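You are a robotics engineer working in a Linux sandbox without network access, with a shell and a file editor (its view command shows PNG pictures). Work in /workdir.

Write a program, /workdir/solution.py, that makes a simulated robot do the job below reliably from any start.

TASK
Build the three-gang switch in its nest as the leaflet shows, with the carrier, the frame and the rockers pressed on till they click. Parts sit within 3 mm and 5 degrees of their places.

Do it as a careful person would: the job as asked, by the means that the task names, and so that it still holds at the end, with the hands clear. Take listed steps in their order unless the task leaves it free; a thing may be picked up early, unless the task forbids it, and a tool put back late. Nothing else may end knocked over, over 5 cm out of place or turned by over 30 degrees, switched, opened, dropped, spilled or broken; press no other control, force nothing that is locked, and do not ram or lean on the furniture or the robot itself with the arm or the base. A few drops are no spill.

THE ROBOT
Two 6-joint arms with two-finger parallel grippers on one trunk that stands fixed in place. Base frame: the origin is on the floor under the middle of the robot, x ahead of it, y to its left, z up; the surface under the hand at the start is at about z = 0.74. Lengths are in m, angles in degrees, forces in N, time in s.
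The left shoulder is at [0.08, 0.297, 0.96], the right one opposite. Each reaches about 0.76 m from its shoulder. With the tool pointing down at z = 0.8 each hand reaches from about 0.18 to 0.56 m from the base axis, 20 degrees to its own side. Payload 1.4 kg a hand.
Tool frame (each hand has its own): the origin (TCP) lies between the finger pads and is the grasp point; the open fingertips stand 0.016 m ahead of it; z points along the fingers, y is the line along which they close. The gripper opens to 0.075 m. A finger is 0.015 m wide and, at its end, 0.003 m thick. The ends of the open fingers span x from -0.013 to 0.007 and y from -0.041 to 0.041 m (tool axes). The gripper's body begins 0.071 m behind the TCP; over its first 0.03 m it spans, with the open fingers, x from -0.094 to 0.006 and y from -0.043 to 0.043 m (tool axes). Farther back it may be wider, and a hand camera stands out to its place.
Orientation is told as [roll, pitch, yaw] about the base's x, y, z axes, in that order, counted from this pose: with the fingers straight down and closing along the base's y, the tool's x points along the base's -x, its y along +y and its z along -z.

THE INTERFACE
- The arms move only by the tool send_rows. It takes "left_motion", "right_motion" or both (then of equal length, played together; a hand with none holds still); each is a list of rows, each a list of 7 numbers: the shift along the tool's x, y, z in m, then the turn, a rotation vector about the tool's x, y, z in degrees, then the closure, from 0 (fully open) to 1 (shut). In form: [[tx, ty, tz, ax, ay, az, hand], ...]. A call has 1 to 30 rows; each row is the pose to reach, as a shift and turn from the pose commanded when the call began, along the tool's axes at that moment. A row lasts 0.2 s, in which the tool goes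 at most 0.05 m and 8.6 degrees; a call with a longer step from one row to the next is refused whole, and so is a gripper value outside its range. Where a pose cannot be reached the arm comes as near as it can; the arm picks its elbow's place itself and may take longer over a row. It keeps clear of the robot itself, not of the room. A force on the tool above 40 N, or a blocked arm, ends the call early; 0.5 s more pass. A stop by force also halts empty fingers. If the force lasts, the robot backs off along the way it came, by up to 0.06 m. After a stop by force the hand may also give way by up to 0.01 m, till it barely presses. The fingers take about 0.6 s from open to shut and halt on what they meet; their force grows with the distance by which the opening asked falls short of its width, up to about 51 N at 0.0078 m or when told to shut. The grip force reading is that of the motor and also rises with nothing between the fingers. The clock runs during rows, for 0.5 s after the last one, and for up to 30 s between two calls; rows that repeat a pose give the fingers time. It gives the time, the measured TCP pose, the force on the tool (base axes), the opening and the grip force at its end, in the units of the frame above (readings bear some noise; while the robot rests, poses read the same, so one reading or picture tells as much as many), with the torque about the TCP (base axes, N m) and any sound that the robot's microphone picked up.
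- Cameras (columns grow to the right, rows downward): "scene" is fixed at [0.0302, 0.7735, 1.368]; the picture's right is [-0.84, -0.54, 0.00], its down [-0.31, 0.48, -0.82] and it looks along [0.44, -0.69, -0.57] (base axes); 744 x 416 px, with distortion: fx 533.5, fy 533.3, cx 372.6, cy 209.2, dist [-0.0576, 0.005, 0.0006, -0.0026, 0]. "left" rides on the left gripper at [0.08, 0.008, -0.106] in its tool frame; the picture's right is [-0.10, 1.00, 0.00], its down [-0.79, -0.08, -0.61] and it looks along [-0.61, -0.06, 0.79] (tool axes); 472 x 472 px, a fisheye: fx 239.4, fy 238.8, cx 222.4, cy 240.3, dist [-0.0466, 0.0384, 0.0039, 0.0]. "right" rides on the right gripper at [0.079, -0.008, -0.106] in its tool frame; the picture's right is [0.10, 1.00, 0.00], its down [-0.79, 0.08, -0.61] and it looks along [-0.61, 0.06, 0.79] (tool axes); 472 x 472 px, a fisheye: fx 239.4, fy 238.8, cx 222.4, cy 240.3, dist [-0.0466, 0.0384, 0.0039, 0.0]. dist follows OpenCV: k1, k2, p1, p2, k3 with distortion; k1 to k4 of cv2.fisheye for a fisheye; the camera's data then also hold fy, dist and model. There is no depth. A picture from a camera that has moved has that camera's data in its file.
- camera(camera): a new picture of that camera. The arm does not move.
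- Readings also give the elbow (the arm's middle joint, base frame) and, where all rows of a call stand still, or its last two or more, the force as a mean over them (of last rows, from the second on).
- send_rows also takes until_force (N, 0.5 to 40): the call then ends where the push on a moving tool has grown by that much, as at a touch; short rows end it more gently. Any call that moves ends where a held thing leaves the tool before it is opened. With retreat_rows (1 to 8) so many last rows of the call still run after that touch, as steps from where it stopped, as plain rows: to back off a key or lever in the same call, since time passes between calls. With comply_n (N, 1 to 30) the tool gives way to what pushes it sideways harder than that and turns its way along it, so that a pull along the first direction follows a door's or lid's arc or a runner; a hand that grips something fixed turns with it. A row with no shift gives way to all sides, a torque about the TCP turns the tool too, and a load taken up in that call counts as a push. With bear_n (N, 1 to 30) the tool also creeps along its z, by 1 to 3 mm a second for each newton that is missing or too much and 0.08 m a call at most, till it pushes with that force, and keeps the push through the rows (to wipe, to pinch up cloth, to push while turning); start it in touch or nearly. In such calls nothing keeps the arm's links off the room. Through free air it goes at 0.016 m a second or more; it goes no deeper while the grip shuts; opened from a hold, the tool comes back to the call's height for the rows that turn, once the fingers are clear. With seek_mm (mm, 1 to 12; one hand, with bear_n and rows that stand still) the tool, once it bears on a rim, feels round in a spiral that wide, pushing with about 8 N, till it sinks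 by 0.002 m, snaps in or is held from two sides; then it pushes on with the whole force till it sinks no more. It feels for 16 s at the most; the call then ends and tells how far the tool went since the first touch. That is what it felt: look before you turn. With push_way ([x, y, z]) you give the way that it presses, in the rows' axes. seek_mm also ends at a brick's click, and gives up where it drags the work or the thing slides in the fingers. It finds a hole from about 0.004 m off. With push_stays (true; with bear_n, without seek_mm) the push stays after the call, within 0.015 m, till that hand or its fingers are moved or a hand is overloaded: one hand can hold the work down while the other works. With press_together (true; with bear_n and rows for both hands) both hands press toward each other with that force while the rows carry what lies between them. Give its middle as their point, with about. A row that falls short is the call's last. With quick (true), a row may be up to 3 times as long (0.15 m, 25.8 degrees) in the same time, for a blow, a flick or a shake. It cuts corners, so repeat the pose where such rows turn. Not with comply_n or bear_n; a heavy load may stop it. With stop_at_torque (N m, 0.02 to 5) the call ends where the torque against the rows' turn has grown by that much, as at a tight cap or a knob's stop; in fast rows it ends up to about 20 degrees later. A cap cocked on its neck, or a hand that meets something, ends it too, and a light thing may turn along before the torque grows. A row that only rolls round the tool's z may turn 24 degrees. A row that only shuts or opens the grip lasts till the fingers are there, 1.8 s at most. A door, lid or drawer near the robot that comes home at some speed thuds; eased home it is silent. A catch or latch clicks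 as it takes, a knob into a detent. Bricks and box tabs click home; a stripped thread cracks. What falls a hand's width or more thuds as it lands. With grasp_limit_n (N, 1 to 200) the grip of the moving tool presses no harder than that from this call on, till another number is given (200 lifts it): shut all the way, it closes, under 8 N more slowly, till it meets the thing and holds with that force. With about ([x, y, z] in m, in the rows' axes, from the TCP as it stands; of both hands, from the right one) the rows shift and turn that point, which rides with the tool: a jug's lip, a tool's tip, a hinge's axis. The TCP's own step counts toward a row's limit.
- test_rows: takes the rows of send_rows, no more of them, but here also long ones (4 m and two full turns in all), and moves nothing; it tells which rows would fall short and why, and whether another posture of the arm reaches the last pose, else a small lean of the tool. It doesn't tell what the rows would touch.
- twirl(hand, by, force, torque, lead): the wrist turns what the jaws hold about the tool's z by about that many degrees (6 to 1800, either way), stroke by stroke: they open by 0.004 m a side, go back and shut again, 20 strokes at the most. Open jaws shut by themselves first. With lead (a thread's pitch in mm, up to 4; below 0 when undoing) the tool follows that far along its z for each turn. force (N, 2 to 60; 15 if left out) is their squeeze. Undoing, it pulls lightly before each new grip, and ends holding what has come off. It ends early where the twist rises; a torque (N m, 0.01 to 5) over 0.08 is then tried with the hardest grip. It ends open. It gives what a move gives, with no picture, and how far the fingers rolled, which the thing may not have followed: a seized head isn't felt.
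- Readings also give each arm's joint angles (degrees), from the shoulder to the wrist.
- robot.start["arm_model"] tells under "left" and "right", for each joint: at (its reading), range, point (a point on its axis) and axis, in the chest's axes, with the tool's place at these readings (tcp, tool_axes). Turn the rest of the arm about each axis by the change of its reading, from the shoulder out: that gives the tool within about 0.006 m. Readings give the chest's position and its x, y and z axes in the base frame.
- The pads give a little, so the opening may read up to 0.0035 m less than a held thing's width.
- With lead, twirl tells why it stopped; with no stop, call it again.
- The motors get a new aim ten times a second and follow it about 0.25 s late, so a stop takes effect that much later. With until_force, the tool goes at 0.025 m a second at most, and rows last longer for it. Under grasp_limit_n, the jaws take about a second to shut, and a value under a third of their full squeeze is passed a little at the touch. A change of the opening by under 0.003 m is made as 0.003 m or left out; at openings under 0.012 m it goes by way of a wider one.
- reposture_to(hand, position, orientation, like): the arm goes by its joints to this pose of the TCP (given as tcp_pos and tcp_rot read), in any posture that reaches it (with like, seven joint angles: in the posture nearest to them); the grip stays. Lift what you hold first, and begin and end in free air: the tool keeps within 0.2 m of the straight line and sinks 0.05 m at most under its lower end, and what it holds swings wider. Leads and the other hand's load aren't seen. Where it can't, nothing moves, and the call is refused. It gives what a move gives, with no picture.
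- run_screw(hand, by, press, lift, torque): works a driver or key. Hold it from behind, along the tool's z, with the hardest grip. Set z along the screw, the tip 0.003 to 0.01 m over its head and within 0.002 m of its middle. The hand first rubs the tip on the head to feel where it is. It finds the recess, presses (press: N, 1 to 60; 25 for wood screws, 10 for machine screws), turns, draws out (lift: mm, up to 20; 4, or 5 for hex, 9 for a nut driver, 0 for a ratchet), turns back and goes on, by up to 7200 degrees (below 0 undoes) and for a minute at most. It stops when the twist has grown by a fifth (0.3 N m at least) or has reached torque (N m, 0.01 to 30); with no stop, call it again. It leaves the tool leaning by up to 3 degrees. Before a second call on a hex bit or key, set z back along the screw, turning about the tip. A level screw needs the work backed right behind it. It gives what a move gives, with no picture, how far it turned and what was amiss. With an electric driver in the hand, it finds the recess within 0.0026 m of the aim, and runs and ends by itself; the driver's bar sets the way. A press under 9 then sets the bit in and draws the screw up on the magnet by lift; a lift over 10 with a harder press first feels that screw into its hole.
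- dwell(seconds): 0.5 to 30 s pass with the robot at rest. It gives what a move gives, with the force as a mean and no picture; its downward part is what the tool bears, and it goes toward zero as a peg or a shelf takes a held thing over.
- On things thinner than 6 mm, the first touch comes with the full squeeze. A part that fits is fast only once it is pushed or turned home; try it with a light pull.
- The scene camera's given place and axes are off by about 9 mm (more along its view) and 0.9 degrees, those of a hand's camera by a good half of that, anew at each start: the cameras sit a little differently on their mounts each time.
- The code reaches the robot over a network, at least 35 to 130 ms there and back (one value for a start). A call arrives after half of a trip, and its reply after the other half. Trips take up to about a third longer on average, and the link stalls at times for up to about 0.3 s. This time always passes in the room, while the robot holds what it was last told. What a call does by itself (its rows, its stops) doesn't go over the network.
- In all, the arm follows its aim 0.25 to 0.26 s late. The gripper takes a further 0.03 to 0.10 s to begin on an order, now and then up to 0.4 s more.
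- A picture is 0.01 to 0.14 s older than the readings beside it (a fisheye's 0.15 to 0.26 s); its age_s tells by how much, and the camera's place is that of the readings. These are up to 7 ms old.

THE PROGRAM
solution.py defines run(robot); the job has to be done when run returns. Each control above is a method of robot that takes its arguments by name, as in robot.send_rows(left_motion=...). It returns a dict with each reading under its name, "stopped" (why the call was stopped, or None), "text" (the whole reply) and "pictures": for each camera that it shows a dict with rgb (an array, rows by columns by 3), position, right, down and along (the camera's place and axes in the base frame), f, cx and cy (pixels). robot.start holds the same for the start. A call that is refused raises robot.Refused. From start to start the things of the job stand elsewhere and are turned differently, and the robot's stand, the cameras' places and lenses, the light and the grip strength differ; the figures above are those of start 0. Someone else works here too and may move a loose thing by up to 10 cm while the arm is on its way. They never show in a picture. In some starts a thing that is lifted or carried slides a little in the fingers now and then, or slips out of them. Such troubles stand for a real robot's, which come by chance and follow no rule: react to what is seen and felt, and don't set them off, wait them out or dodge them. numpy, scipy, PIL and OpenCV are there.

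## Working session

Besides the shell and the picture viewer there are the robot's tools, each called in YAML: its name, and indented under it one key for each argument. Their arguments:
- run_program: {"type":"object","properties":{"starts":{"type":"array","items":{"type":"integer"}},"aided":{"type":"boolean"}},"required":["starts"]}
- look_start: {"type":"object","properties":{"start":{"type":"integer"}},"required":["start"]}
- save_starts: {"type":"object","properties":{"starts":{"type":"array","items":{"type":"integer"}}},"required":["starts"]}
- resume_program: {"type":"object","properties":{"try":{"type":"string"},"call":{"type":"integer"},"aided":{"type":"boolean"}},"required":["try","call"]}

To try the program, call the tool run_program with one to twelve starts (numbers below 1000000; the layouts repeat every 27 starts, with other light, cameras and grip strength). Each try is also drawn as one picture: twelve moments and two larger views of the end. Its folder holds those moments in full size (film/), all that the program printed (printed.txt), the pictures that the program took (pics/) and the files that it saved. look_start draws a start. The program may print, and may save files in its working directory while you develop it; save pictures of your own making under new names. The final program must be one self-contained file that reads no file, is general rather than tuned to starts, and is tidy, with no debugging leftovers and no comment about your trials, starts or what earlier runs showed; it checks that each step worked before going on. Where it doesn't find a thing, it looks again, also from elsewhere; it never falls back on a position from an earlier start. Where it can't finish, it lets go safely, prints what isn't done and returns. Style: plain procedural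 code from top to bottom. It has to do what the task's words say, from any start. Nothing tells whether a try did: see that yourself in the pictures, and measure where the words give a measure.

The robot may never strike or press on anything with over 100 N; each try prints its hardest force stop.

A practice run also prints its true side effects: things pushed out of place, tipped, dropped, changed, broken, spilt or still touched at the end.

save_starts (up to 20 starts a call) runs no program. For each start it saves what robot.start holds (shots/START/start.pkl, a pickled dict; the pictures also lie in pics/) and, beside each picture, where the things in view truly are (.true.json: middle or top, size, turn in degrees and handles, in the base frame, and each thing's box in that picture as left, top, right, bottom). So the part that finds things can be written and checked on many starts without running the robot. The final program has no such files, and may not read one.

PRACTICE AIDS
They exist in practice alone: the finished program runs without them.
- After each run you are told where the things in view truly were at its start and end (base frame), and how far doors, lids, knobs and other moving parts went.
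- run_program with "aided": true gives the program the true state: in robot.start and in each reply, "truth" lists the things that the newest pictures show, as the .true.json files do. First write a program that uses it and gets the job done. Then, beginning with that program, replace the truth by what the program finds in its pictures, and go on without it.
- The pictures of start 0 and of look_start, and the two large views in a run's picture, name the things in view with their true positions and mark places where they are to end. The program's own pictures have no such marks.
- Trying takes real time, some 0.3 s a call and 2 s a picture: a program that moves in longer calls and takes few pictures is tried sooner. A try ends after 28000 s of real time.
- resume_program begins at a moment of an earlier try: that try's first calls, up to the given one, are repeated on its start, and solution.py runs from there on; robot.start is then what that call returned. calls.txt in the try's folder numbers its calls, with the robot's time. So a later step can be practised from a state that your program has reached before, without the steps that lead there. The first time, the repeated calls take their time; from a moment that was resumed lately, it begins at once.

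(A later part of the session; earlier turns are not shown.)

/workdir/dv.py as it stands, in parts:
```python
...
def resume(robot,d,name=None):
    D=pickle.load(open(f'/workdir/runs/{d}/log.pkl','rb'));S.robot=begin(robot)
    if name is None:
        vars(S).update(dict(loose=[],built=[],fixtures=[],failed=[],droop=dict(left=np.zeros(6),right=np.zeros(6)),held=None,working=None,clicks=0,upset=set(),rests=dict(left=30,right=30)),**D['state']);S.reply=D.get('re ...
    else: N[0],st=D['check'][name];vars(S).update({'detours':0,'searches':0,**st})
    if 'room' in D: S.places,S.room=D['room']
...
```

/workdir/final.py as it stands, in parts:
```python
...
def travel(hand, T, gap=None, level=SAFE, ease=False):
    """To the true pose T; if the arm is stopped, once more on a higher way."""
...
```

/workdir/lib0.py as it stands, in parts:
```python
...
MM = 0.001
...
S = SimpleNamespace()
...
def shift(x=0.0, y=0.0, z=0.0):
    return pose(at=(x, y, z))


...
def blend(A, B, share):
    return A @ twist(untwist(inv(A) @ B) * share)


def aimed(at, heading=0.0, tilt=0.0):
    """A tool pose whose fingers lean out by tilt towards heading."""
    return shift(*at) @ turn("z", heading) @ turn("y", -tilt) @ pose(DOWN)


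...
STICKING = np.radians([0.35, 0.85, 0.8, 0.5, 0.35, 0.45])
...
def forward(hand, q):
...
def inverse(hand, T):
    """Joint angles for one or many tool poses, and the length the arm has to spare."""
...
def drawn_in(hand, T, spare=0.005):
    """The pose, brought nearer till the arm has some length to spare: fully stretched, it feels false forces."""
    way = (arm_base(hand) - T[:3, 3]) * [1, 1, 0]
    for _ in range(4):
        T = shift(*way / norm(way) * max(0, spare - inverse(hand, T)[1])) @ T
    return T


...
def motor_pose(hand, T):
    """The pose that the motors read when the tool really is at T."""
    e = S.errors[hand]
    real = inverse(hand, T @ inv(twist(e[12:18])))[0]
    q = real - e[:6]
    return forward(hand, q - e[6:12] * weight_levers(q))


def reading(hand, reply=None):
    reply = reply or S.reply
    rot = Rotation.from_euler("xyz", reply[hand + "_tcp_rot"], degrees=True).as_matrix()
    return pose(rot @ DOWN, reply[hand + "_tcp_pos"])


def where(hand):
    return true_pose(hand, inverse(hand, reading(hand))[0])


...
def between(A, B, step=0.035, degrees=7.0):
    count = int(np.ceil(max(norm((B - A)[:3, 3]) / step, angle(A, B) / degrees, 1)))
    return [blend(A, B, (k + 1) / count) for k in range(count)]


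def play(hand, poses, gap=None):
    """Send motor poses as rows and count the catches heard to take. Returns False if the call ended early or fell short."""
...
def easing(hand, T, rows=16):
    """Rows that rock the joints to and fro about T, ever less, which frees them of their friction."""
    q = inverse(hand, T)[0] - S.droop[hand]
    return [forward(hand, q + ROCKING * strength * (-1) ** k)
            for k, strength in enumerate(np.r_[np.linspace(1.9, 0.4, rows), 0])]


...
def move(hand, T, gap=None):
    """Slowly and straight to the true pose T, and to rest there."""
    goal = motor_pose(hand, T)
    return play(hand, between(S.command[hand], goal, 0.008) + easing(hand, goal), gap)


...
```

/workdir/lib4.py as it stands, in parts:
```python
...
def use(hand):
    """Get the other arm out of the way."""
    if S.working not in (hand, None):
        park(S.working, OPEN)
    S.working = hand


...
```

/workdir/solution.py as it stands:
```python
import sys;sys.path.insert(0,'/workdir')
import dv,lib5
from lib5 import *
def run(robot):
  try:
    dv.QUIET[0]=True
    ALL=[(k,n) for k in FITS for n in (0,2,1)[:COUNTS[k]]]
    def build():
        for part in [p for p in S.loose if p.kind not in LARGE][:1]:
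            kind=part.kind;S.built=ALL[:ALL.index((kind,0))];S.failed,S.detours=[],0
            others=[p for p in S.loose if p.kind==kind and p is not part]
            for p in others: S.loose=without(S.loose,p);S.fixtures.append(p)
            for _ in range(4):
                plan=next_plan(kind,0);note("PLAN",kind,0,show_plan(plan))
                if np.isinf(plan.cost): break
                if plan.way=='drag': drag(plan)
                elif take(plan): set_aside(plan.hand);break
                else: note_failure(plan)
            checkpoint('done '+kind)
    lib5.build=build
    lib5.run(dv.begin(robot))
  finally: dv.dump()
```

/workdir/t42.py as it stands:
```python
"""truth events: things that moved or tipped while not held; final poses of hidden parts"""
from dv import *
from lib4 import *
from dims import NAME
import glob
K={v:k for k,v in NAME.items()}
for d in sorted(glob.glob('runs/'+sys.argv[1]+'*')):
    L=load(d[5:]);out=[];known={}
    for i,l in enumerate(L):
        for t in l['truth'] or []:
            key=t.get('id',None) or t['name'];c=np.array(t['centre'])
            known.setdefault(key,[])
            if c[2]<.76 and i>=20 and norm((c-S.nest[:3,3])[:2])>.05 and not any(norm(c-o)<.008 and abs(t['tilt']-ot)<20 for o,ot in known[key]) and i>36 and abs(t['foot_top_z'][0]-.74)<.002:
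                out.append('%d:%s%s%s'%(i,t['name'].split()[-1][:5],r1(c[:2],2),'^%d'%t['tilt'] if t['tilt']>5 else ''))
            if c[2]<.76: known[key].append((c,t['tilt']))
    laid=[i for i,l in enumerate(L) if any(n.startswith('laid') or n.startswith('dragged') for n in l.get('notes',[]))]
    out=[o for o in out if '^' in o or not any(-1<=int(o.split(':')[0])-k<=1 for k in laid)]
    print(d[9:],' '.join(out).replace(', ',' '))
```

```bash
cd /workdir; for r in 040 043 044 047; do timeout 250 python t42.py $r 2>/dev/null | cut -c1-200; done
```

```text
start108 
start109 
start110 44:conta[0.67 -0.18]
start111 63:conta[0.29 0.33]
start112 49:conta[0.65 0.13] 139:holde[0.62 -0.17]
start113 114:holde[0.62 -0.12] 138:rest[0.51 -0.27]
start114 44:conta[0.43 -0.11]
start115 
start116 
start146 94:holde[0.62 -0.12]
start147 65:rest[0.51 -0.42] 127:holde[0.62 -0.27]
start173 62:conta[0.51 0.2] 128:rest[0.55 -0.29] 166:holde[0.62 -0.12]
start175 134:toggl[0.6 0.02]^90 145:rest[0.51 -0.27] 149:holde[0.62 -0.12]
start176 80:termi[0.63 0.34]
start177 139:tape[0.91 -0.34]
start186 
start188 88:rest[0.51 -0.42]
start189 126:holde[0.62 -0.17]
start190 
start191 46:holde[0.62 -0.17] 217:rocke[0.41 0.15]
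start193 88:holde[0.62 -0.17]
start195 63:conta[0.43 0.13]
```

```bash
cd /workdir
cat > ex4.py <<'E'
import sys;sys.path.insert(0,'/workdir')
import dv,lib5
from lib5 import *
def run(robot):
    dv.resume(robot,'050_start223','ready');dv.QUIET[0]=True
    hand='right';use(hand);rng=np.random.default_rng(1)
    def target(spare):
        T=aimed((0.8,-0.36+rng.uniform(-.02,.02),0.83+rng.uniform(-.005,.005)),-5,57);return drawn_in(hand,T,spare*MM)
    def err(T): return (where(hand)-T)[:3,3]/MM
    def dq(): return np.degrees(inverse(hand,reading(hand))[0]-inverse(hand,S.command[hand])[0])[1:4]
    def rock(T,pat,amp,rows=16):
        q=inverse(hand,T)[0]-S.droop[hand]
        return [forward(hand,q+STICKING*pat*s*(-1)**k) for k,s in enumerate(np.r_[np.linspace(amp,.4,rows),0])]
    for spare in (4.5,7):
        travel(hand,shift(z=.03)@target(spare),.04)
        for name in ('anti','inphase','shoulder','down2','down4','down8'):
            out=[]
            for k in range(6):
                T=target(spare);G=motor_pose(hand,T);U=drawn_in(hand,shift(z=.025)@G)
                play(hand,between(S.command[hand],U,.01)+[U]*2,.04)
                if name=='anti': move(hand,T)
                elif name=='inphase': play(hand,between(U,G,.008)+rock(G,np.ones(6),1.5))
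                elif name=='shoulder': play(hand,between(U,G,.008)+rock(G,np.array([1,1,0,-1,1,1]),1.6))
                else:
                    n=int(name[4:]);play(hand,[blend(U,G,(j+1)/n) for j in range(n)]+[G]*2)
                e=err(T);d=dq();play(hand,[S.command[hand]],.03);e2=err(T)
                out.append('%.1f,%.1f(%.1f)[%.1f %.1f %.1f]'%(e[0],e[2],e2[2]-e[2],*d))
            print(spare,name,' '.join(out))
E
cp ex4.py solution.py; ls runs | tail -3; grep -n "ready" runs/050_start223/notes.txt
```

```text
050_start239
050_start250
050_start277
71:== ready call 86 t 158
```

resume_program:
  try: "050_start223"
  call: 86

```text
start 223: the program ran to its end; ended at 626 s after 223 calls; force stops 3, the hardest at 49 N; side effects: none; picture: runs/051_start223/film.png
truly, at the start (base frame, m): common bar middle [0.541, -0.176, 0.749], turned 13.0 degrees; neon lamp block middle [0.518, 0.325, 0.749], turned -22.0 degrees; screw terminal middle [0.568, 0.084, 0.749], turned 122.0 degrees; seesaw contact middle [0.487, 0.363, 0.749], turned 57.0 degrees; plunger toggle middle [0.348, -0.039, 0.753], turned 118.0 degrees; screw terminal middle [0.6, 0.28, 0.749], turned -100.0 degrees; seesaw contact middle [0.512, 0.208, 0.749], turned 93.0 degrees; plunger toggle middle [0.731, -0.028, 0.753], turned 124.0 degrees; screw terminal middle [0.669, 0.154, 0.749], turned -42.0 degrees; seesaw contact middle [0.602, 0.238, 0.749], turned -146.0 degrees; plunger toggle middle [0.395, -0.016, 0.753], turned 38.0 degrees; toggle carrier middle [0.521, 0.45, 0.749], turned -20.0 degrees; gold frame middle [0.56, -0.274, 0.744], turned -128.0 degrees; white rocker middle [0.475, -0.114, 0.746], turned 173.0 degrees; white rocker middle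 [0.434, 0.063, 0.746], turned -49.0 degrees; white rocker middle [0.494, 0.116, 0.746], turned 8.0 degrees
truly, at the end (base frame, m): common bar middle [0.541, -0.176, 0.749], turned 13.0 degrees; neon lamp block middle [0.518, 0.325, 0.749], turned -22.0 degrees; screw terminal middle [0.568, 0.084, 0.749], turned 122.0 degrees; seesaw contact middle [0.487, 0.363, 0.749], turned 57.0 degrees; plunger toggle middle [0.348, -0.039, 0.753], turned 118.0 degrees; screw terminal middle [0.6, 0.28, 0.749], turned -100.0 degrees; seesaw contact middle [0.512, 0.208, 0.749], turned 93.0 degrees; plunger toggle middle [0.731, -0.028, 0.753], turned 124.0 degrees; screw terminal middle [0.669, 0.154, 0.749], turned -42.0 degrees; seesaw contact middle [0.602, 0.238, 0.749], turned -146.0 degrees; plunger toggle middle [0.395, -0.016, 0.753], turned 38.0 degrees; toggle carrier middle [0.521, 0.45, 0.749], turned -20.0 degrees; gold frame middle [0.56, -0.274, 0.744], turned -128.0 degrees; white rocker middle [0.475, -0.114, 0.746], turned 173.0 degrees; white rocker middle [0.434, 0.063, 0.746], turned -49.0 degrees; white rocker middle [0.494, 0.116, 0.746], turned 8.0 degrees
4.5 anti -3.7,-3.3(-0.9)[-1.0 2.5 -1.0] -9.1,-20.5(1.9)[0.9 1.0 0.9] -3.6,-13.0(-1.0)[1.2 -0.1 0.0] -20.5,-53.6(10.2)[0.0 0.0 0.0] 3.5,22.1(9.8)[-2.5 1.7 -1.5] 3.5,25.1(-1.1)[-2.3 0.5 -0.6]
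4.5 inphase 2.1,16.6(17.6)[-2.8 3.3 -2.5] 4.7,24.8(4.1)[-2.5 1.3 -1.6] 2.4,26.8(-4.3)[-3.5 2.7 -1.5] 3.1,28.2(1.8)[-3.4 2.2 -1.4] 1.2,12.5(15.4)[-2.3 2.8 -2.1] 3.4,22.7(6.9)[-2.3 1.1 -1.1]
4.5 shoulder 5.6,32.7(-1.6)[-3.2 1.4 -1.5] 3.0,21.7(-5.4)[-2.0 0.5 -0.5] 2.2,21.1(-5.7)[-2.7 1.9 -1.2] 1.9,19.9(-0.7)[-2.8 2.4 -1.6] 2.8,22.9(-18.1)[-2.4 1.1 -0.9] 3.9,23.5(-3.9)[-1.4 -1.0 0.3]
4.5 down2 4.4,30.8(-5.5)[-3.5 2.3 -1.8] 1.9,23.4(9.8)[-2.8 1.9 -1.1] 1.7,24.0(2.1)[-2.8 1.6 -0.6] 3.5,25.9(-3.5)[-2.6 1.2 -1.0] -1.4,9.0(-31.2)[-1.5 1.2 -0.0] 3.9,20.1(0.1)[-1.8 0.7 -1.1]
4.5 down4 4.7,21.2(-23.2)[-1.5 0.1 -1.1] 4.6,24.6(0.1)[-2.2 0.7 -1.2] 5.3,23.1(-0.4)[-2.0 0.7 -1.5] 3.4,24.0(-2.1)[-2.5 1.4 -1.3] 4.5,23.3(-2.3)[-2.1 0.9 -1.4] 4.1,17.9(2.9)[-1.4 0.2 -1.0]
4.5 down8 4.0,23.3(-16.4)[-2.0 0.5 -1.0] 2.2,16.1(-1.5)[-1.6 0.7 -0.8] 3.7,24.9(-4.7)[-2.5 1.1 -1.0] 3.8,25.9(-10.1)[-2.1 0.1 -0.5] 3.5,21.9(-13.0)[-2.0 0.5 -0.7] 2.0,15.3(-10.1)[-0.9 -0.7 0.3]
7 anti 0.0,3.8(-8.1)[-0.1 -0.7 0.9] 1.0,6.9(-2.3)[-0.6 0.1 0.0] 1.2,5.5(0.3)[0.1 -1.3 0.9] -1.8,-1.7(12.5)[-0.4 0.9 0.0] 2.9,11.7(1.7)[-0.5 -0.8 0.4] 0.3,1.2(-0.2)[-0.1 0.1 -0.1]
7 inphase -0.7,-1.7(0.2)[-0.1 0.5 -0.2] 1.7,6.4(-12.6)[0.1 -1.3 0.8] 1.2,7.3(4.0)[-0.6 -0.1 0.2] 4.3,21.1(-11.8)[-1.7 0.0 -0.3] -1.5,-2.0(0.3)[-0.1 0.4 0.2] -0.7,4.6(2.8)[-0.6 0.2 0.5]
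7 shoulder 1.1,7.2(-1.1)[-0.2 -1.1 0.9] -1.4,-2.6(4.6)[-0.5 1.3 -0.6] 3.4,15.4(-0.4)[-0.9 -0.8 0.4] -3.0,-3.8(0.3)[-0.5 1.4 -0.1] -4.1,-9.7(6.6)[1.0 -1.0 1.7] 2.0,10.6(0.3)[-0.5 -0.8 0.6]
7 down2 0.7,13.3(-1.8)[-1.4 0.2 0.5] 1.6,10.3(0.9)[-0.6 -0.7 0.6] -0.6,10.7(-0.2)[-1.8 1.3 0.1] 2.6,21.0(-0.1)[-1.7 -0.2 0.5] 1.0,17.9(-11.7)[-1.6 -0.3 1.1] -1.4,3.0(-6.5)[-0.9 1.0 0.0]
7 down4 0.8,10.7(2.7)[-1.4 0.8 -0.1] 0.6,12.8(-0.0)[-1.8 1.3 -0.2] 1.0,11.1(-5.8)[-0.8 -0.5 0.8] 0.4,6.7(0.0)[-0.4 -0.6 0.7] 0.8,11.3(3.3)[-1.4 0.8 -0.2] 1.1,13.7(-2.6)[-2.0 1.6 -0.6]
7 down8 1.6,15.0(-2.3)[-1.7 0.7 -0.0] -0.6,2.9(-0.2)[-0.2 -0.3 0.7] 0.3,10.3(-0.3)[-0.8 -0.6 1.2] 1.4,14.7(-2.2)[-1.3 -0.1 0.6] 0.1,12.3(1.8)[-1.7 1.1 -0.0] 0.8,7.1(1.2)[-0.2 -1.1 1.0]
```

```bash
cd /workdir; cat > ex4.py <<'E'
import sys;sys.path.insert(0,'/workdir')
import dv,lib5
from lib5 import *
def run(robot):
    dv.resume(robot,'050_start223','ready');dv.QUIET[0]=True
    hand='right';use(hand);rng=np.random.default_rng(1)
    def target(spare):
        T=aimed((0.8,-0.36+rng.uniform(-.02,.02),0.83+rng.uniform(-.005,.005)),-5,57);return drawn_in(hand,T,spare*MM)
    def err(T): return (where(hand)-T)[:3,3]/MM
    def dq(): return np.degrees(inverse(hand,reading(hand))[0]-inverse(hand,S.command[hand])[0])[1:4]
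    travel(hand,shift(z=.03)@target(25),.04)
    for spare in (20,13,10,8,6,5):
        for k in range(2):
            T=target(spare);G=motor_pose(hand,T);U=drawn_in(hand,shift(z=.025)@G,spare*MM)
            play(hand,between(S.command[hand],U,.01)+[U]*2,.04)
            ok=move(hand,T);out=[]
            for j in range(6):
                e=err(T);out.append('%.1f[%.1f %.1f %.1f]'%(e[2],*dq()))
                if j<3: S.reply=S.robot.dwell(seconds=0.5+.13*j)
                else: play(hand,[S.command[hand]]*2)
            print(spare,'cmd %.1f'%(inverse(hand,G)[1]/MM),ok,' '.join(out),S.reply['right_ft_force'])
    print(S.reply['text'])
E
cp ex4.py solution.py
```

```text
(no output)
```

resume_program:
  try: "050_start223"
  call: 86

```text
start 223: the program ran to its end; ended at 326 s after 98 calls; force stops 0; side effects: none; picture: runs/052_start223/film.png
truly, at the start (base frame, m): common bar middle [0.541, -0.176, 0.749], turned 13.0 degrees; neon lamp block middle [0.518, 0.325, 0.749], turned -22.0 degrees; screw terminal middle [0.568, 0.084, 0.749], turned 122.0 degrees; seesaw contact middle [0.487, 0.363, 0.749], turned 57.0 degrees; plunger toggle middle [0.348, -0.039, 0.753], turned 118.0 degrees; screw terminal middle [0.6, 0.28, 0.749], turned -100.0 degrees; seesaw contact middle [0.512, 0.208, 0.749], turned 93.0 degrees; plunger toggle middle [0.731, -0.028, 0.753], turned 124.0 degrees; screw terminal middle [0.669, 0.154, 0.749], turned -42.0 degrees; seesaw contact middle [0.602, 0.238, 0.749], turned -146.0 degrees; plunger toggle middle [0.395, -0.016, 0.753], turned 38.0 degrees; toggle carrier middle [0.521, 0.45, 0.749], turned -20.0 degrees; gold frame middle [0.56, -0.274, 0.744], turned -128.0 degrees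; white rocker middle [0.475, -0.114, 0.746], turned 173.0 degrees; white rocker middle [0.434, 0.063, 0.746], turned -49.0 degrees; white rocker middle [0.494, 0.116, 0.746], turned 8.0 degrees
truly, at the end (base frame, m): common bar middle [0.541, -0.176, 0.749], turned 13.0 degrees; neon lamp block middle [0.518, 0.325, 0.749], turned -22.0 degrees; screw terminal middle [0.568, 0.084, 0.749], turned 122.0 degrees; seesaw contact middle [0.487, 0.363, 0.749], turned 57.0 degrees; plunger toggle middle [0.348, -0.039, 0.753], turned 118.0 degrees; screw terminal middle [0.6, 0.28, 0.749], turned -100.0 degrees; seesaw contact middle [0.512, 0.208, 0.749], turned 93.0 degrees; plunger toggle middle [0.731, -0.028, 0.753], turned 124.0 degrees; screw terminal middle [0.669, 0.154, 0.749], turned -42.0 degrees; seesaw contact middle [0.602, 0.238, 0.749], turned -146.0 degrees; plunger toggle middle [0.395, -0.016, 0.753], turned 38.0 degrees; toggle carrier middle [0.521, 0.45, 0.749], turned -20.0 degrees; gold frame middle [0.56, -0.274, 0.744], turned -128.0 degrees; white rocker middle [0.475, -0.114, 0.746], turned 173.0 degrees; white rocker middle [0.434, 0.063, 0.746], turned -49.0 degrees; white rocker middle [0.494, 0.116, 0.746], turned 8.0 degrees
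3 -0.7] [-2.9, -0.6, -0.2]
20 cmd 18.7 True -4.2[-0.1 0.9 -0.4] -4.0[-0.1 0.9 -0.4] -4.0[-0.1 0.8 -0.4] -3.9[-0.1 0.8 -0.4] -3.8[-0.1 0.8 -0.3] -3.8[-0.0 0.7 -0.3] [-1.6, -0.4, 0.2]
13 cmd 11.3 True -10.2[0.7 0.3 -0.0] -10.5[0.7 0.2 0.1] -10.5[0.7 0.2 0.1] -10.5[0.6 0.5 -0.2] -10.4[0.6 0.5 -0.2] -10.4[0.6 0.5 -0.2] [3.4, 0.2, -1.5]
13 cmd 11.3 True -1.0[0.2 -0.3 0.1] -1.2[0.2 -0.2 0.0] -1.3[0.3 -0.5 0.3] -1.3[0.3 -0.5 0.3] -1.4[0.3 -0.4 0.2] -1.4[0.3 -0.4 0.2] [2.1, 0.4, -0.9]
10 cmd 8.1 True -4.3[-0.2 1.2 -0.6] -4.2[-0.3 1.4 -0.8] -4.1[-0.3 1.4 -0.8] -4.0[-0.3 1.2 -0.7] -3.9[-0.3 1.2 -0.7] -3.7[-0.2 1.1 -0.6] [-3.4, 1.4, -0.3]
10 cmd 8.1 True -2.6[0.0 0.3 -0.1] -5.6[-0.1 1.1 -0.4] -5.5[-0.1 1.1 -0.4] -5.4[-0.1 1.0 -0.3] -5.4[-0.1 1.0 -0.3] -5.3[-0.1 1.0 -0.3] [-0.1, -0.4, 0.4]
8 cmd 6.0 True -2.5[0.0 0.3 -0.1] -2.1[0.1 0.2 0.1] -2.1[0.1 0.2 0.0] -2.0[0.1 0.0 0.1] -2.0[0.1 0.0 0.1] -1.7[-0.1 0.5 -0.2] [-0.4, -0.6, -0.2]
8 cmd 6.0 True -13.1[-0.2 2.5 -1.1] -11.9[-0.2 2.3 -1.0] -11.8[-0.4 2.7 -1.3] -11.5[-0.3 2.5 -1.1] -11.5[-0.1 2.1 -0.9] -11.3[-0.1 2.1 -0.9] [-2.7, -0.1, -1.3]
6 cmd 3.8 True -14.6[1.1 0.0 0.3] -17.6[0.9 0.9 -0.1] -17.5[0.9 0.9 -0.1] -17.5[0.9 0.9 -0.1] -17.4[0.9 0.9 -0.0] -17.4[0.9 0.9 -0.0] [7.2, -1.2, -1.4]
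6 cmd 3.8 True -3.7[0.4 -0.0 -0.4] -5.1[0.2 0.6 -0.5] -5.1[0.2 0.6 -0.5] -5.0[-0.0 1.1 -0.9] -4.9[-0.1 1.1 -0.9] -4.8[0.0 0.9 -0.8] [-0.5, 0.1, -1.8]
5 cmd 2.7 True -7.9[0.3 0.8 -0.7] -7.9[0.3 0.9 -0.7] -7.8[0.3 0.8 -0.7] -7.7[0.4 0.6 -0.6] -7.6[0.4 0.6 -0.6] -11.8[0.7 0.7 -0.4] [6.0, -0.6, -0.7]
5 cmd 2.6 True -9.4[0.6 0.2 0.1] -9.8[0.4 0.7 -0.0] -9.8[0.4 0.7 -0.0] -9.7[0.4 0.6 0.0] -9.7[0.4 0.6 0.0] -9.7[0.4 0.6 0.0] [3.9, 0.7, -0.4]
time_s: 325.9
left_tcp_pos: [0.2565, 0.4551, 0.9294]
left_tcp_rot: [2.8, 2.9, 16.9]
left_ft_force: [-0.2, 0.5, 0.7]
left_mean force: [0.18, 0.33, -0.22]
left_torque: [-0.01, -0.02, -0.04]
left_width: 0.0749
left_grip_force: 0.0
left_joint angles: [-33.1, 7.4, 0.0, 108.9, 65.8, 93.5, -16.3]
left_elbow: [0.1051, 0.329, 1.222]
right_tcp_pos: [0.7775, -0.3116, 0.8417]
right_tcp_rot: [-2.6, -60.1, 0.0]
right_ft_force: [3.9, 0.7, -0.4]
right_mean force: [4.44, -0.24, -0.7]
right_torque: [0.0, 0.07, -0.01]
right_width: 0.0394
right_grip_force: 0.1
right_joint angles: [-0.4, 79.3, 0.0, 26.6, 14.0, 92.3, -0.2]
right_elbow: [0.339, -0.302, 1.009]
right joints allow a turn about the tool's z of: [120.0, -120.0]
chest position: [0.0001, -0.0001, 0.96]
chest axes: [[1.0, 0.0, 0.0], [0.0, 1.0, 0.0], [0.0, 0.0, 1.0]]
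```

```bash
cd /workdir; cat > ex4.py <<'E'
import sys;sys.path.insert(0,'/workdir')
import dv,lib5
from lib5 import *
def run(robot):
    dv.resume(robot,'050_start223','ready');dv.QUIET[0]=True
    hand='right';use(hand);rng=np.random.default_rng(1)
    def target(spare):
        T=aimed((0.8,-0.36+rng.uniform(-.02,.02),0.83+rng.uniform(-.005,.005)),-5,57);return drawn_in(hand,T,spare*MM)
    def err(G): return (reading(hand)-G)[2,3]/MM
    def rock(T,pat,amp,rows=16,end=.4,hold=1):
        q=inverse(hand,T)[0]-S.droop[hand]
        return [forward(hand,q+STICKING*pat*s*(-1)**k) for k,s in enumerate(np.r_[np.linspace(amp,end,rows),0]) for _ in range(hold)]
    travel(hand,shift(z=.03)@target(25),.04)
    for spare in (12,5.5):
        G=target(spare);play(hand,between(S.command[hand],G,.008)+easing(hand,G),.04);out=['%.1f'%err(G)]
        for k in range(6): play(hand,[G],(.03,.04)[k%2]);out.append('%.1f'%err(G))
        out.append('| tiny')
        for k in range(6): play(hand,[shift(z=1e-4*(-1)**k)@G]*3);out.append('%.1f'%err(G))
        print(spare,'fingers',' '.join(out))
    A=np.array([1,1,-1,1,-1,1]);I=np.ones(6)
    for spare in (5.5,):
        for name,f in dict(anti3=lambda G:rock(G,A,3,22),anti45=lambda G:rock(G,A,4.5,24),in2=lambda G:rock(G,I,2,22),in3=lambda G:rock(G,I,3,24),
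                           sh=lambda G:rock(G,np.array([1,1,0,0,1,1]),2.5,22),el=lambda G:rock(G,np.array([1,0,1,-1,1,1]),3,22),slow=lambda G:rock(G,I,1.3,12,.3,2)).items():
            out=[]
            for k in range(6):
                G=target(spare);U=drawn_in(hand,shift(z=.02)@G,spare*MM)
                ok=play(hand,between(S.command[hand],U,.01)+[U]+between(U,G,.008),.04) and play(hand,f(G))
                e=err(G);play(hand,[S.command[hand]],.03)
                out.append('%.1f(%.1f)%s'%(e,err(G)-e,'' if ok else '!'))
            print(spare,name,' '.join(out))
E
cp ex4.py solution.py
```

```text
(no output)
```

resume_program:
  try: "050_start223"
  call: 86

```text
start 223: the program ran to its end; ended at 623 s after 172 calls; force stops 0; side effects: none; picture: runs/053_start223/film.png
truly, at the start (base frame, m): common bar middle [0.541, -0.176, 0.749], turned 13.0 degrees; neon lamp block middle [0.518, 0.325, 0.749], turned -22.0 degrees; screw terminal middle [0.568, 0.084, 0.749], turned 122.0 degrees; seesaw contact middle [0.487, 0.363, 0.749], turned 57.0 degrees; plunger toggle middle [0.348, -0.039, 0.753], turned 118.0 degrees; screw terminal middle [0.6, 0.28, 0.749], turned -100.0 degrees; seesaw contact middle [0.512, 0.208, 0.749], turned 93.0 degrees; plunger toggle middle [0.731, -0.028, 0.753], turned 124.0 degrees; screw terminal middle [0.669, 0.154, 0.749], turned -42.0 degrees; seesaw contact middle [0.602, 0.238, 0.749], turned -146.0 degrees; plunger toggle middle [0.395, -0.016, 0.753], turned 38.0 degrees; toggle carrier middle [0.521, 0.45, 0.749], turned -20.0 degrees; gold frame middle [0.56, -0.274, 0.744], turned -128.0 degrees; white rocker middle [0.475, -0.114, 0.746], turned 173.0 degrees; white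 rocker middle [0.434, 0.063, 0.746], turned -49.0 degrees; white rocker middle [0.494, 0.116, 0.746], turned 8.0 degrees
truly, at the end (base frame, m): common bar middle [0.541, -0.176, 0.749], turned 13.0 degrees; neon lamp block middle [0.518, 0.325, 0.749], turned -22.0 degrees; screw terminal middle [0.568, 0.084, 0.749], turned 122.0 degrees; seesaw contact middle [0.487, 0.363, 0.749], turned 57.0 degrees; plunger toggle middle [0.348, -0.039, 0.753], turned 118.0 degrees; screw terminal middle [0.6, 0.28, 0.749], turned -100.0 degrees; seesaw contact middle [0.512, 0.208, 0.749], turned 93.0 degrees; plunger toggle middle [0.731, -0.028, 0.753], turned 124.0 degrees; screw terminal middle [0.669, 0.154, 0.749], turned -42.0 degrees; seesaw contact middle [0.602, 0.238, 0.749], turned -146.0 degrees; plunger toggle middle [0.395, -0.016, 0.753], turned 38.0 degrees; toggle carrier middle [0.521, 0.45, 0.749], turned -20.0 degrees; gold frame middle [0.56, -0.274, 0.744], turned -128.0 degrees; white rocker middle [0.475, -0.114, 0.746], turned 173.0 degrees; white rocker middle [0.434, 0.063, 0.746], turned -49.0 degrees; white rocker middle [0.494, 0.116, 0.746], turned 8.0 degrees
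12 fingers -8.3 0.7 -1.1 -1.0 -0.9 -0.7 -0.7 | tiny -0.7 -0.7 -0.7 -0.7 -0.7 -0.7
5.5 fingers -4.5 -5.0 -0.8 5.2 -9.2 -9.1 -10.1 | tiny -10.0 -0.2 -0.1 -0.1 -0.0 -0.0
5.5 anti3 -7.2(-2.9) -4.4(4.4) -5.7(-0.7) 6.1(-7.5) -0.1(-0.3) -6.7(0.2)
5.5 anti45 -3.9(-7.4) -4.4(-0.3) 1.2(-0.2) -5.4(-0.4) -6.4(-3.3) -9.6(8.3)
5.5 in2 -0.1(-0.4) -3.3(-5.8) 3.6(1.1) -5.8(-1.5) 2.4(2.2) -15.5(-0.5)
5.5 in3 5.2(-0.4) -9.6(8.8) -4.4(0.2) -2.4(12.0) 10.9(-3.4) -7.2(1.8)
5.5 sh -4.4(0.9) -5.6(-2.3) 4.3(-4.3) -9.4(-2.3) -0.1(5.8) 3.3(-2.0)
5.5 el -0.1(-0.3) 3.3(-11.4) 6.8(-0.5) 3.4(-13.7) 2.0(-0.2) -2.6(0.2)
5.5 slow -8.5(-0.9) -7.2(0.1) 4.7(-12.0) -14.4(0.0) -9.7(-2.6) 3.6(-5.7)
```

```bash
cd /workdir; cp lib3.py bak/lib3_053.py; cp lib4.py bak/lib4_053.py; cp lib5.py bak/lib5_053.py; sed -n 1,125p lib2.py
```

```text
from lib1 import *
from scipy.spatial import ConvexHull

# ---------------------------------------------------------------- the parts
# Each in its own frame: the origin under its middle, the axes as the nest's when it is built in.


def ring(low, high, length, depth, inner_length, inner_depth):
    return ([(0, s * (depth + inner_depth) / 4, low, high, length, (depth - inner_depth) / 2) for s in (-1, 1)]
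            + [(s * (length + inner_length) / 4, 0, low, high, (length - inner_length) / 2, inner_depth) for s in (-1, 1)])


GANGS = (-PITCH, 0, PITCH)
FLIPS = (np.eye(4), turn("z", 180))
# Screw heads, rivets and wire holes, which tell how a part lies: the middle, the way it faces and the radius.
DOTS = {
    "bar": [((x, 0, 18.1), (0, 0, 1), 3.1) for x in GANGS] + [((x, s * 4.6, 6), (0, s, 0), 2.3) for x in GANGS for s in (-1, 1)],
    "contact": [((0, s * 8, 3.4), (0, 0, 1), 1.95) for s in (-1, 1)],
    "terminal": [((0, 0, 18.1), (0, 0, 1), 3.2)] + [((0, s * 5.1, 6), (0, s, 0), 2.3) for s in (-1, 1)],
}


def around(middle, way, radius, count=10):
    """Points on a circle that faces up or along y."""
    angles = np.arange(count)[:, None] * 2 * np.pi / count
    return middle + radius * (np.cos(angles) * [1, 0, 0] + np.sin(angles) * np.cross(way, (1, 0, 0)))


def dot_edges(kind):
    rims = [around(middle, way, 1.05 * radius) for middle, way, radius in DOTS[kind]]
    return [(rim[k - 1], rim[k], 0) for rim in rims for k in range(len(rim))]


MODELS = {
    "bar": solid([([(x, 0, 1.6, 18, 12, 9) for x in GANGS] + [(0, 0, 1.6, 17.3, 60, 2.1)], 0.2)], dot_edges("bar")),
    "contact": solid([([(0, 0, 2, 3.3, 12, 20.6)] + [(s * 5.25, 0, 3.3, 18, 1.5, 13) for s in (-1, 1)], 0)],
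                     dot_edges("contact"), 1),
    "terminal": solid([([(0, 0, 1.5, 18, 14, 10)], 0.4)], dot_edges("terminal"), 1),
    "lamp": solid([([(0, 0, 0, 12.5, 8, 14)], 0.3), ([(0, 0, 12.5, 17.8, 7.1, 12.8)], 1.6)], (), 1),
    "carrier": solid([(ring(13, 18, 109, 57, 79.75, 16.25) + [(s * 15, 0, 13, 18, 10.25, 16.25) for s in (-1, 1)]
                       + ring(0, 13, 109, 57, 104.6, 52.6), 0.3)], (), 2),
    "toggle": solid([([(0, 0, 17.4, 26, 23.8, 19.7)], 1.1), ([(0, 0, 12, 17.4, 19, 15)], 0.3), ([(0, 0, 0, 12, 4, 4)], 1.1)]),
    "frame": solid([(ring(3.4, 9, 118, 71.7, 91, 45.8), 1.2), (ring(0, 3.4, 113, 61, 109.5, 57.5), 0)], (), 2),
    "rocker": solid([([(0, 0, 6, 12, 28.7, 44)], 1.3),
                     ([(0, s * 21, 0.2, 6, 28.4, 2) for s in (-1, 1)] + ring(0, 6, 28, 25, 24.4, 20.4), 0)],
                    rectangle(0, 0, 12.1, 12, 2.5), 1.5),
    "holder": solid([([(0, 0, 0, 22, 140, 44)], 0)], [edge for x in (-48, 0, 48) for edge in rectangle(x, 0, 22.1, 20.5, 16.5)], 3),
    "rest": solid([([(s * 52, 0, 0, 14, 12, 76) for s in (-1, 1)] + [(0, 0, 0, 4, 92, 20)], 0)], (), 3),
}
HULLS = {kind: spans([(0, 0, 0, *model.boxes.max((0, 1))[[2, 0, 1]] * [1, 2, 2] / MM)]) for kind, model in MODELS.items()}
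HULLS.update({kind: MODELS[kind].boxes for kind in ("carrier", "toggle", "frame", "rest")},
             contact=spans([(0, 0, 0, 3.3, 12, 20.6), (0, 0, 0, 18, 12, 13)]))
NEST_BOXES = spans([HOUSING_BOX, (0, 0, -24, -13, 150, 92), (0, 0, -14, -6.6, 125, 30), (0, 0, -14, -6.6, 90, 73)])
# Colours as stretches in (redness, blueness, lightness).
BRASS = [((0.06, -0.3, 0.5), (0.13, -0.65, 0.3)), ((0.13, -0.65, 0.3), (0.08, -1.35, -0.3)), ((0.05, -0.5, -0.2), (0, -1.1, -0.8))]
BROWN = [((0.2, -0.1, 0.1), (0.42, -0.3, -0.3)), ((0.42, -0.3, -0.3), (0.4, -0.5, -1.3))]
COLOURS = {
    "bar": BRASS, "terminal": BRASS, "holder": BROWN, "rest": BROWN,
    "contact": [((0.25, -0.2, 0.4), (0.55, -0.45, 0)), ((0.55, -0.45, 0), (1.0, -0.8, -1.1)), ((0.3, -0.3, -0.2), (0.42, -0.55, -0.9))],
    "lamp": [((0.4, -0.7, 0.4), (0.58, -1.4, -0.1)), ((0.4, -0.85, -0.4), (0.6, -1.6, -0.6))],
    "carrier": [((0, -0.13, 1), (0, -0.16, 0.1))],
    "toggle": [((-0.04, 0.02, -0.15), (-0.04, 0.02, -1.4))],
    "frame": [((0.11, -0.42, 0.7), (0.13, -0.6, -0.1))],
    "rocker": [((-0.03, 0, 1.1), (-0.04, 0, 0.3))],
}


def corners(boxes):
    return np.stack([np.stack([boxes[:, a, 0], boxes[:, b, 1], boxes[:, c, 2]], -1)
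                     for a, b, c in itertools.product((0, 1), repeat=3)], 1)


def size_of(kind):
    return MODELS[kind].boxes.max((0, 1)) * [2, 2, 1]


def outer_box(kind):
    return np.array([[MODELS[kind].boxes.min((0, 1)), MODELS[kind].boxes.max((0, 1))]])


def middle_of(kind):
    return size_of(kind) * [0, 0, 0.5]


def centre_of(kind, T):
    return apply(T, middle_of(kind))


def likeness(kind, rgb):
    """How well each colour suits the part."""
    colours, best = np.stack(chroma(rgb), -1) / np.float32([0.08, 0.1, 0.3]), np.inf
    for a, b in np.float32(COLOURS[kind]) / np.float32([0.08, 0.1, 0.3]):
        share = np.clip((colours - a) @ (b - a) / ((b - a) @ (b - a)), 0, 1)
        best = np.minimum(best, ((colours - a - share[..., None] * (b - a)) ** 2).sum(-1))
    return 1 / (1 + (best / 2.2) ** 2)


def above(values, limit, blur):
    return 0.5 + 0.5 * np.tanh((values - limit) / blur)


def not_mat(rgb):
    red, _, light = chroma(rgb)
    return above(red, 0.15 * np.clip(light, -0.35, 0.5) - 0.2, 0.04)


def brassy(rgb):
    red, blue, _ = chroma(rgb)
    return above(-blue, 0.42, 0.1) * above(red, -0.15, 0.05)


def on_level(pic, pixels, level):
    way, eye = rays(pic, np.asarray(pixels, float)) @ pic["pose"][:3, :3].T, pic["pose"][:3, 3]
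    return eye + way * ((level - eye[2]) / np.minimum(way[..., 2], -0.02))[..., None]


def patch_around(pic, at, half, count):
    """An undistorted cut-out that looks straight at a point, and its camera's pose."""
    eye = pic["pose"][:3, 3]
    z = (at - eye) / norm(at - eye)
    x = np.cross(pic["pose"][:3, 1], z)
    view = pose(np.column_stack([x / norm(x), np.cross(z, x) / norm(x), z]), eye)
    focal = count / 2 / half * norm(at - eye)
    u, v = np.meshgrid(*[(np.arange(count) - (count - 1) / 2) / focal] * 2)
    pixels = project(pic, apply(inv(pic["pose"]) @ view, np.dstack([u, v, np.ones_like(u)])))
```

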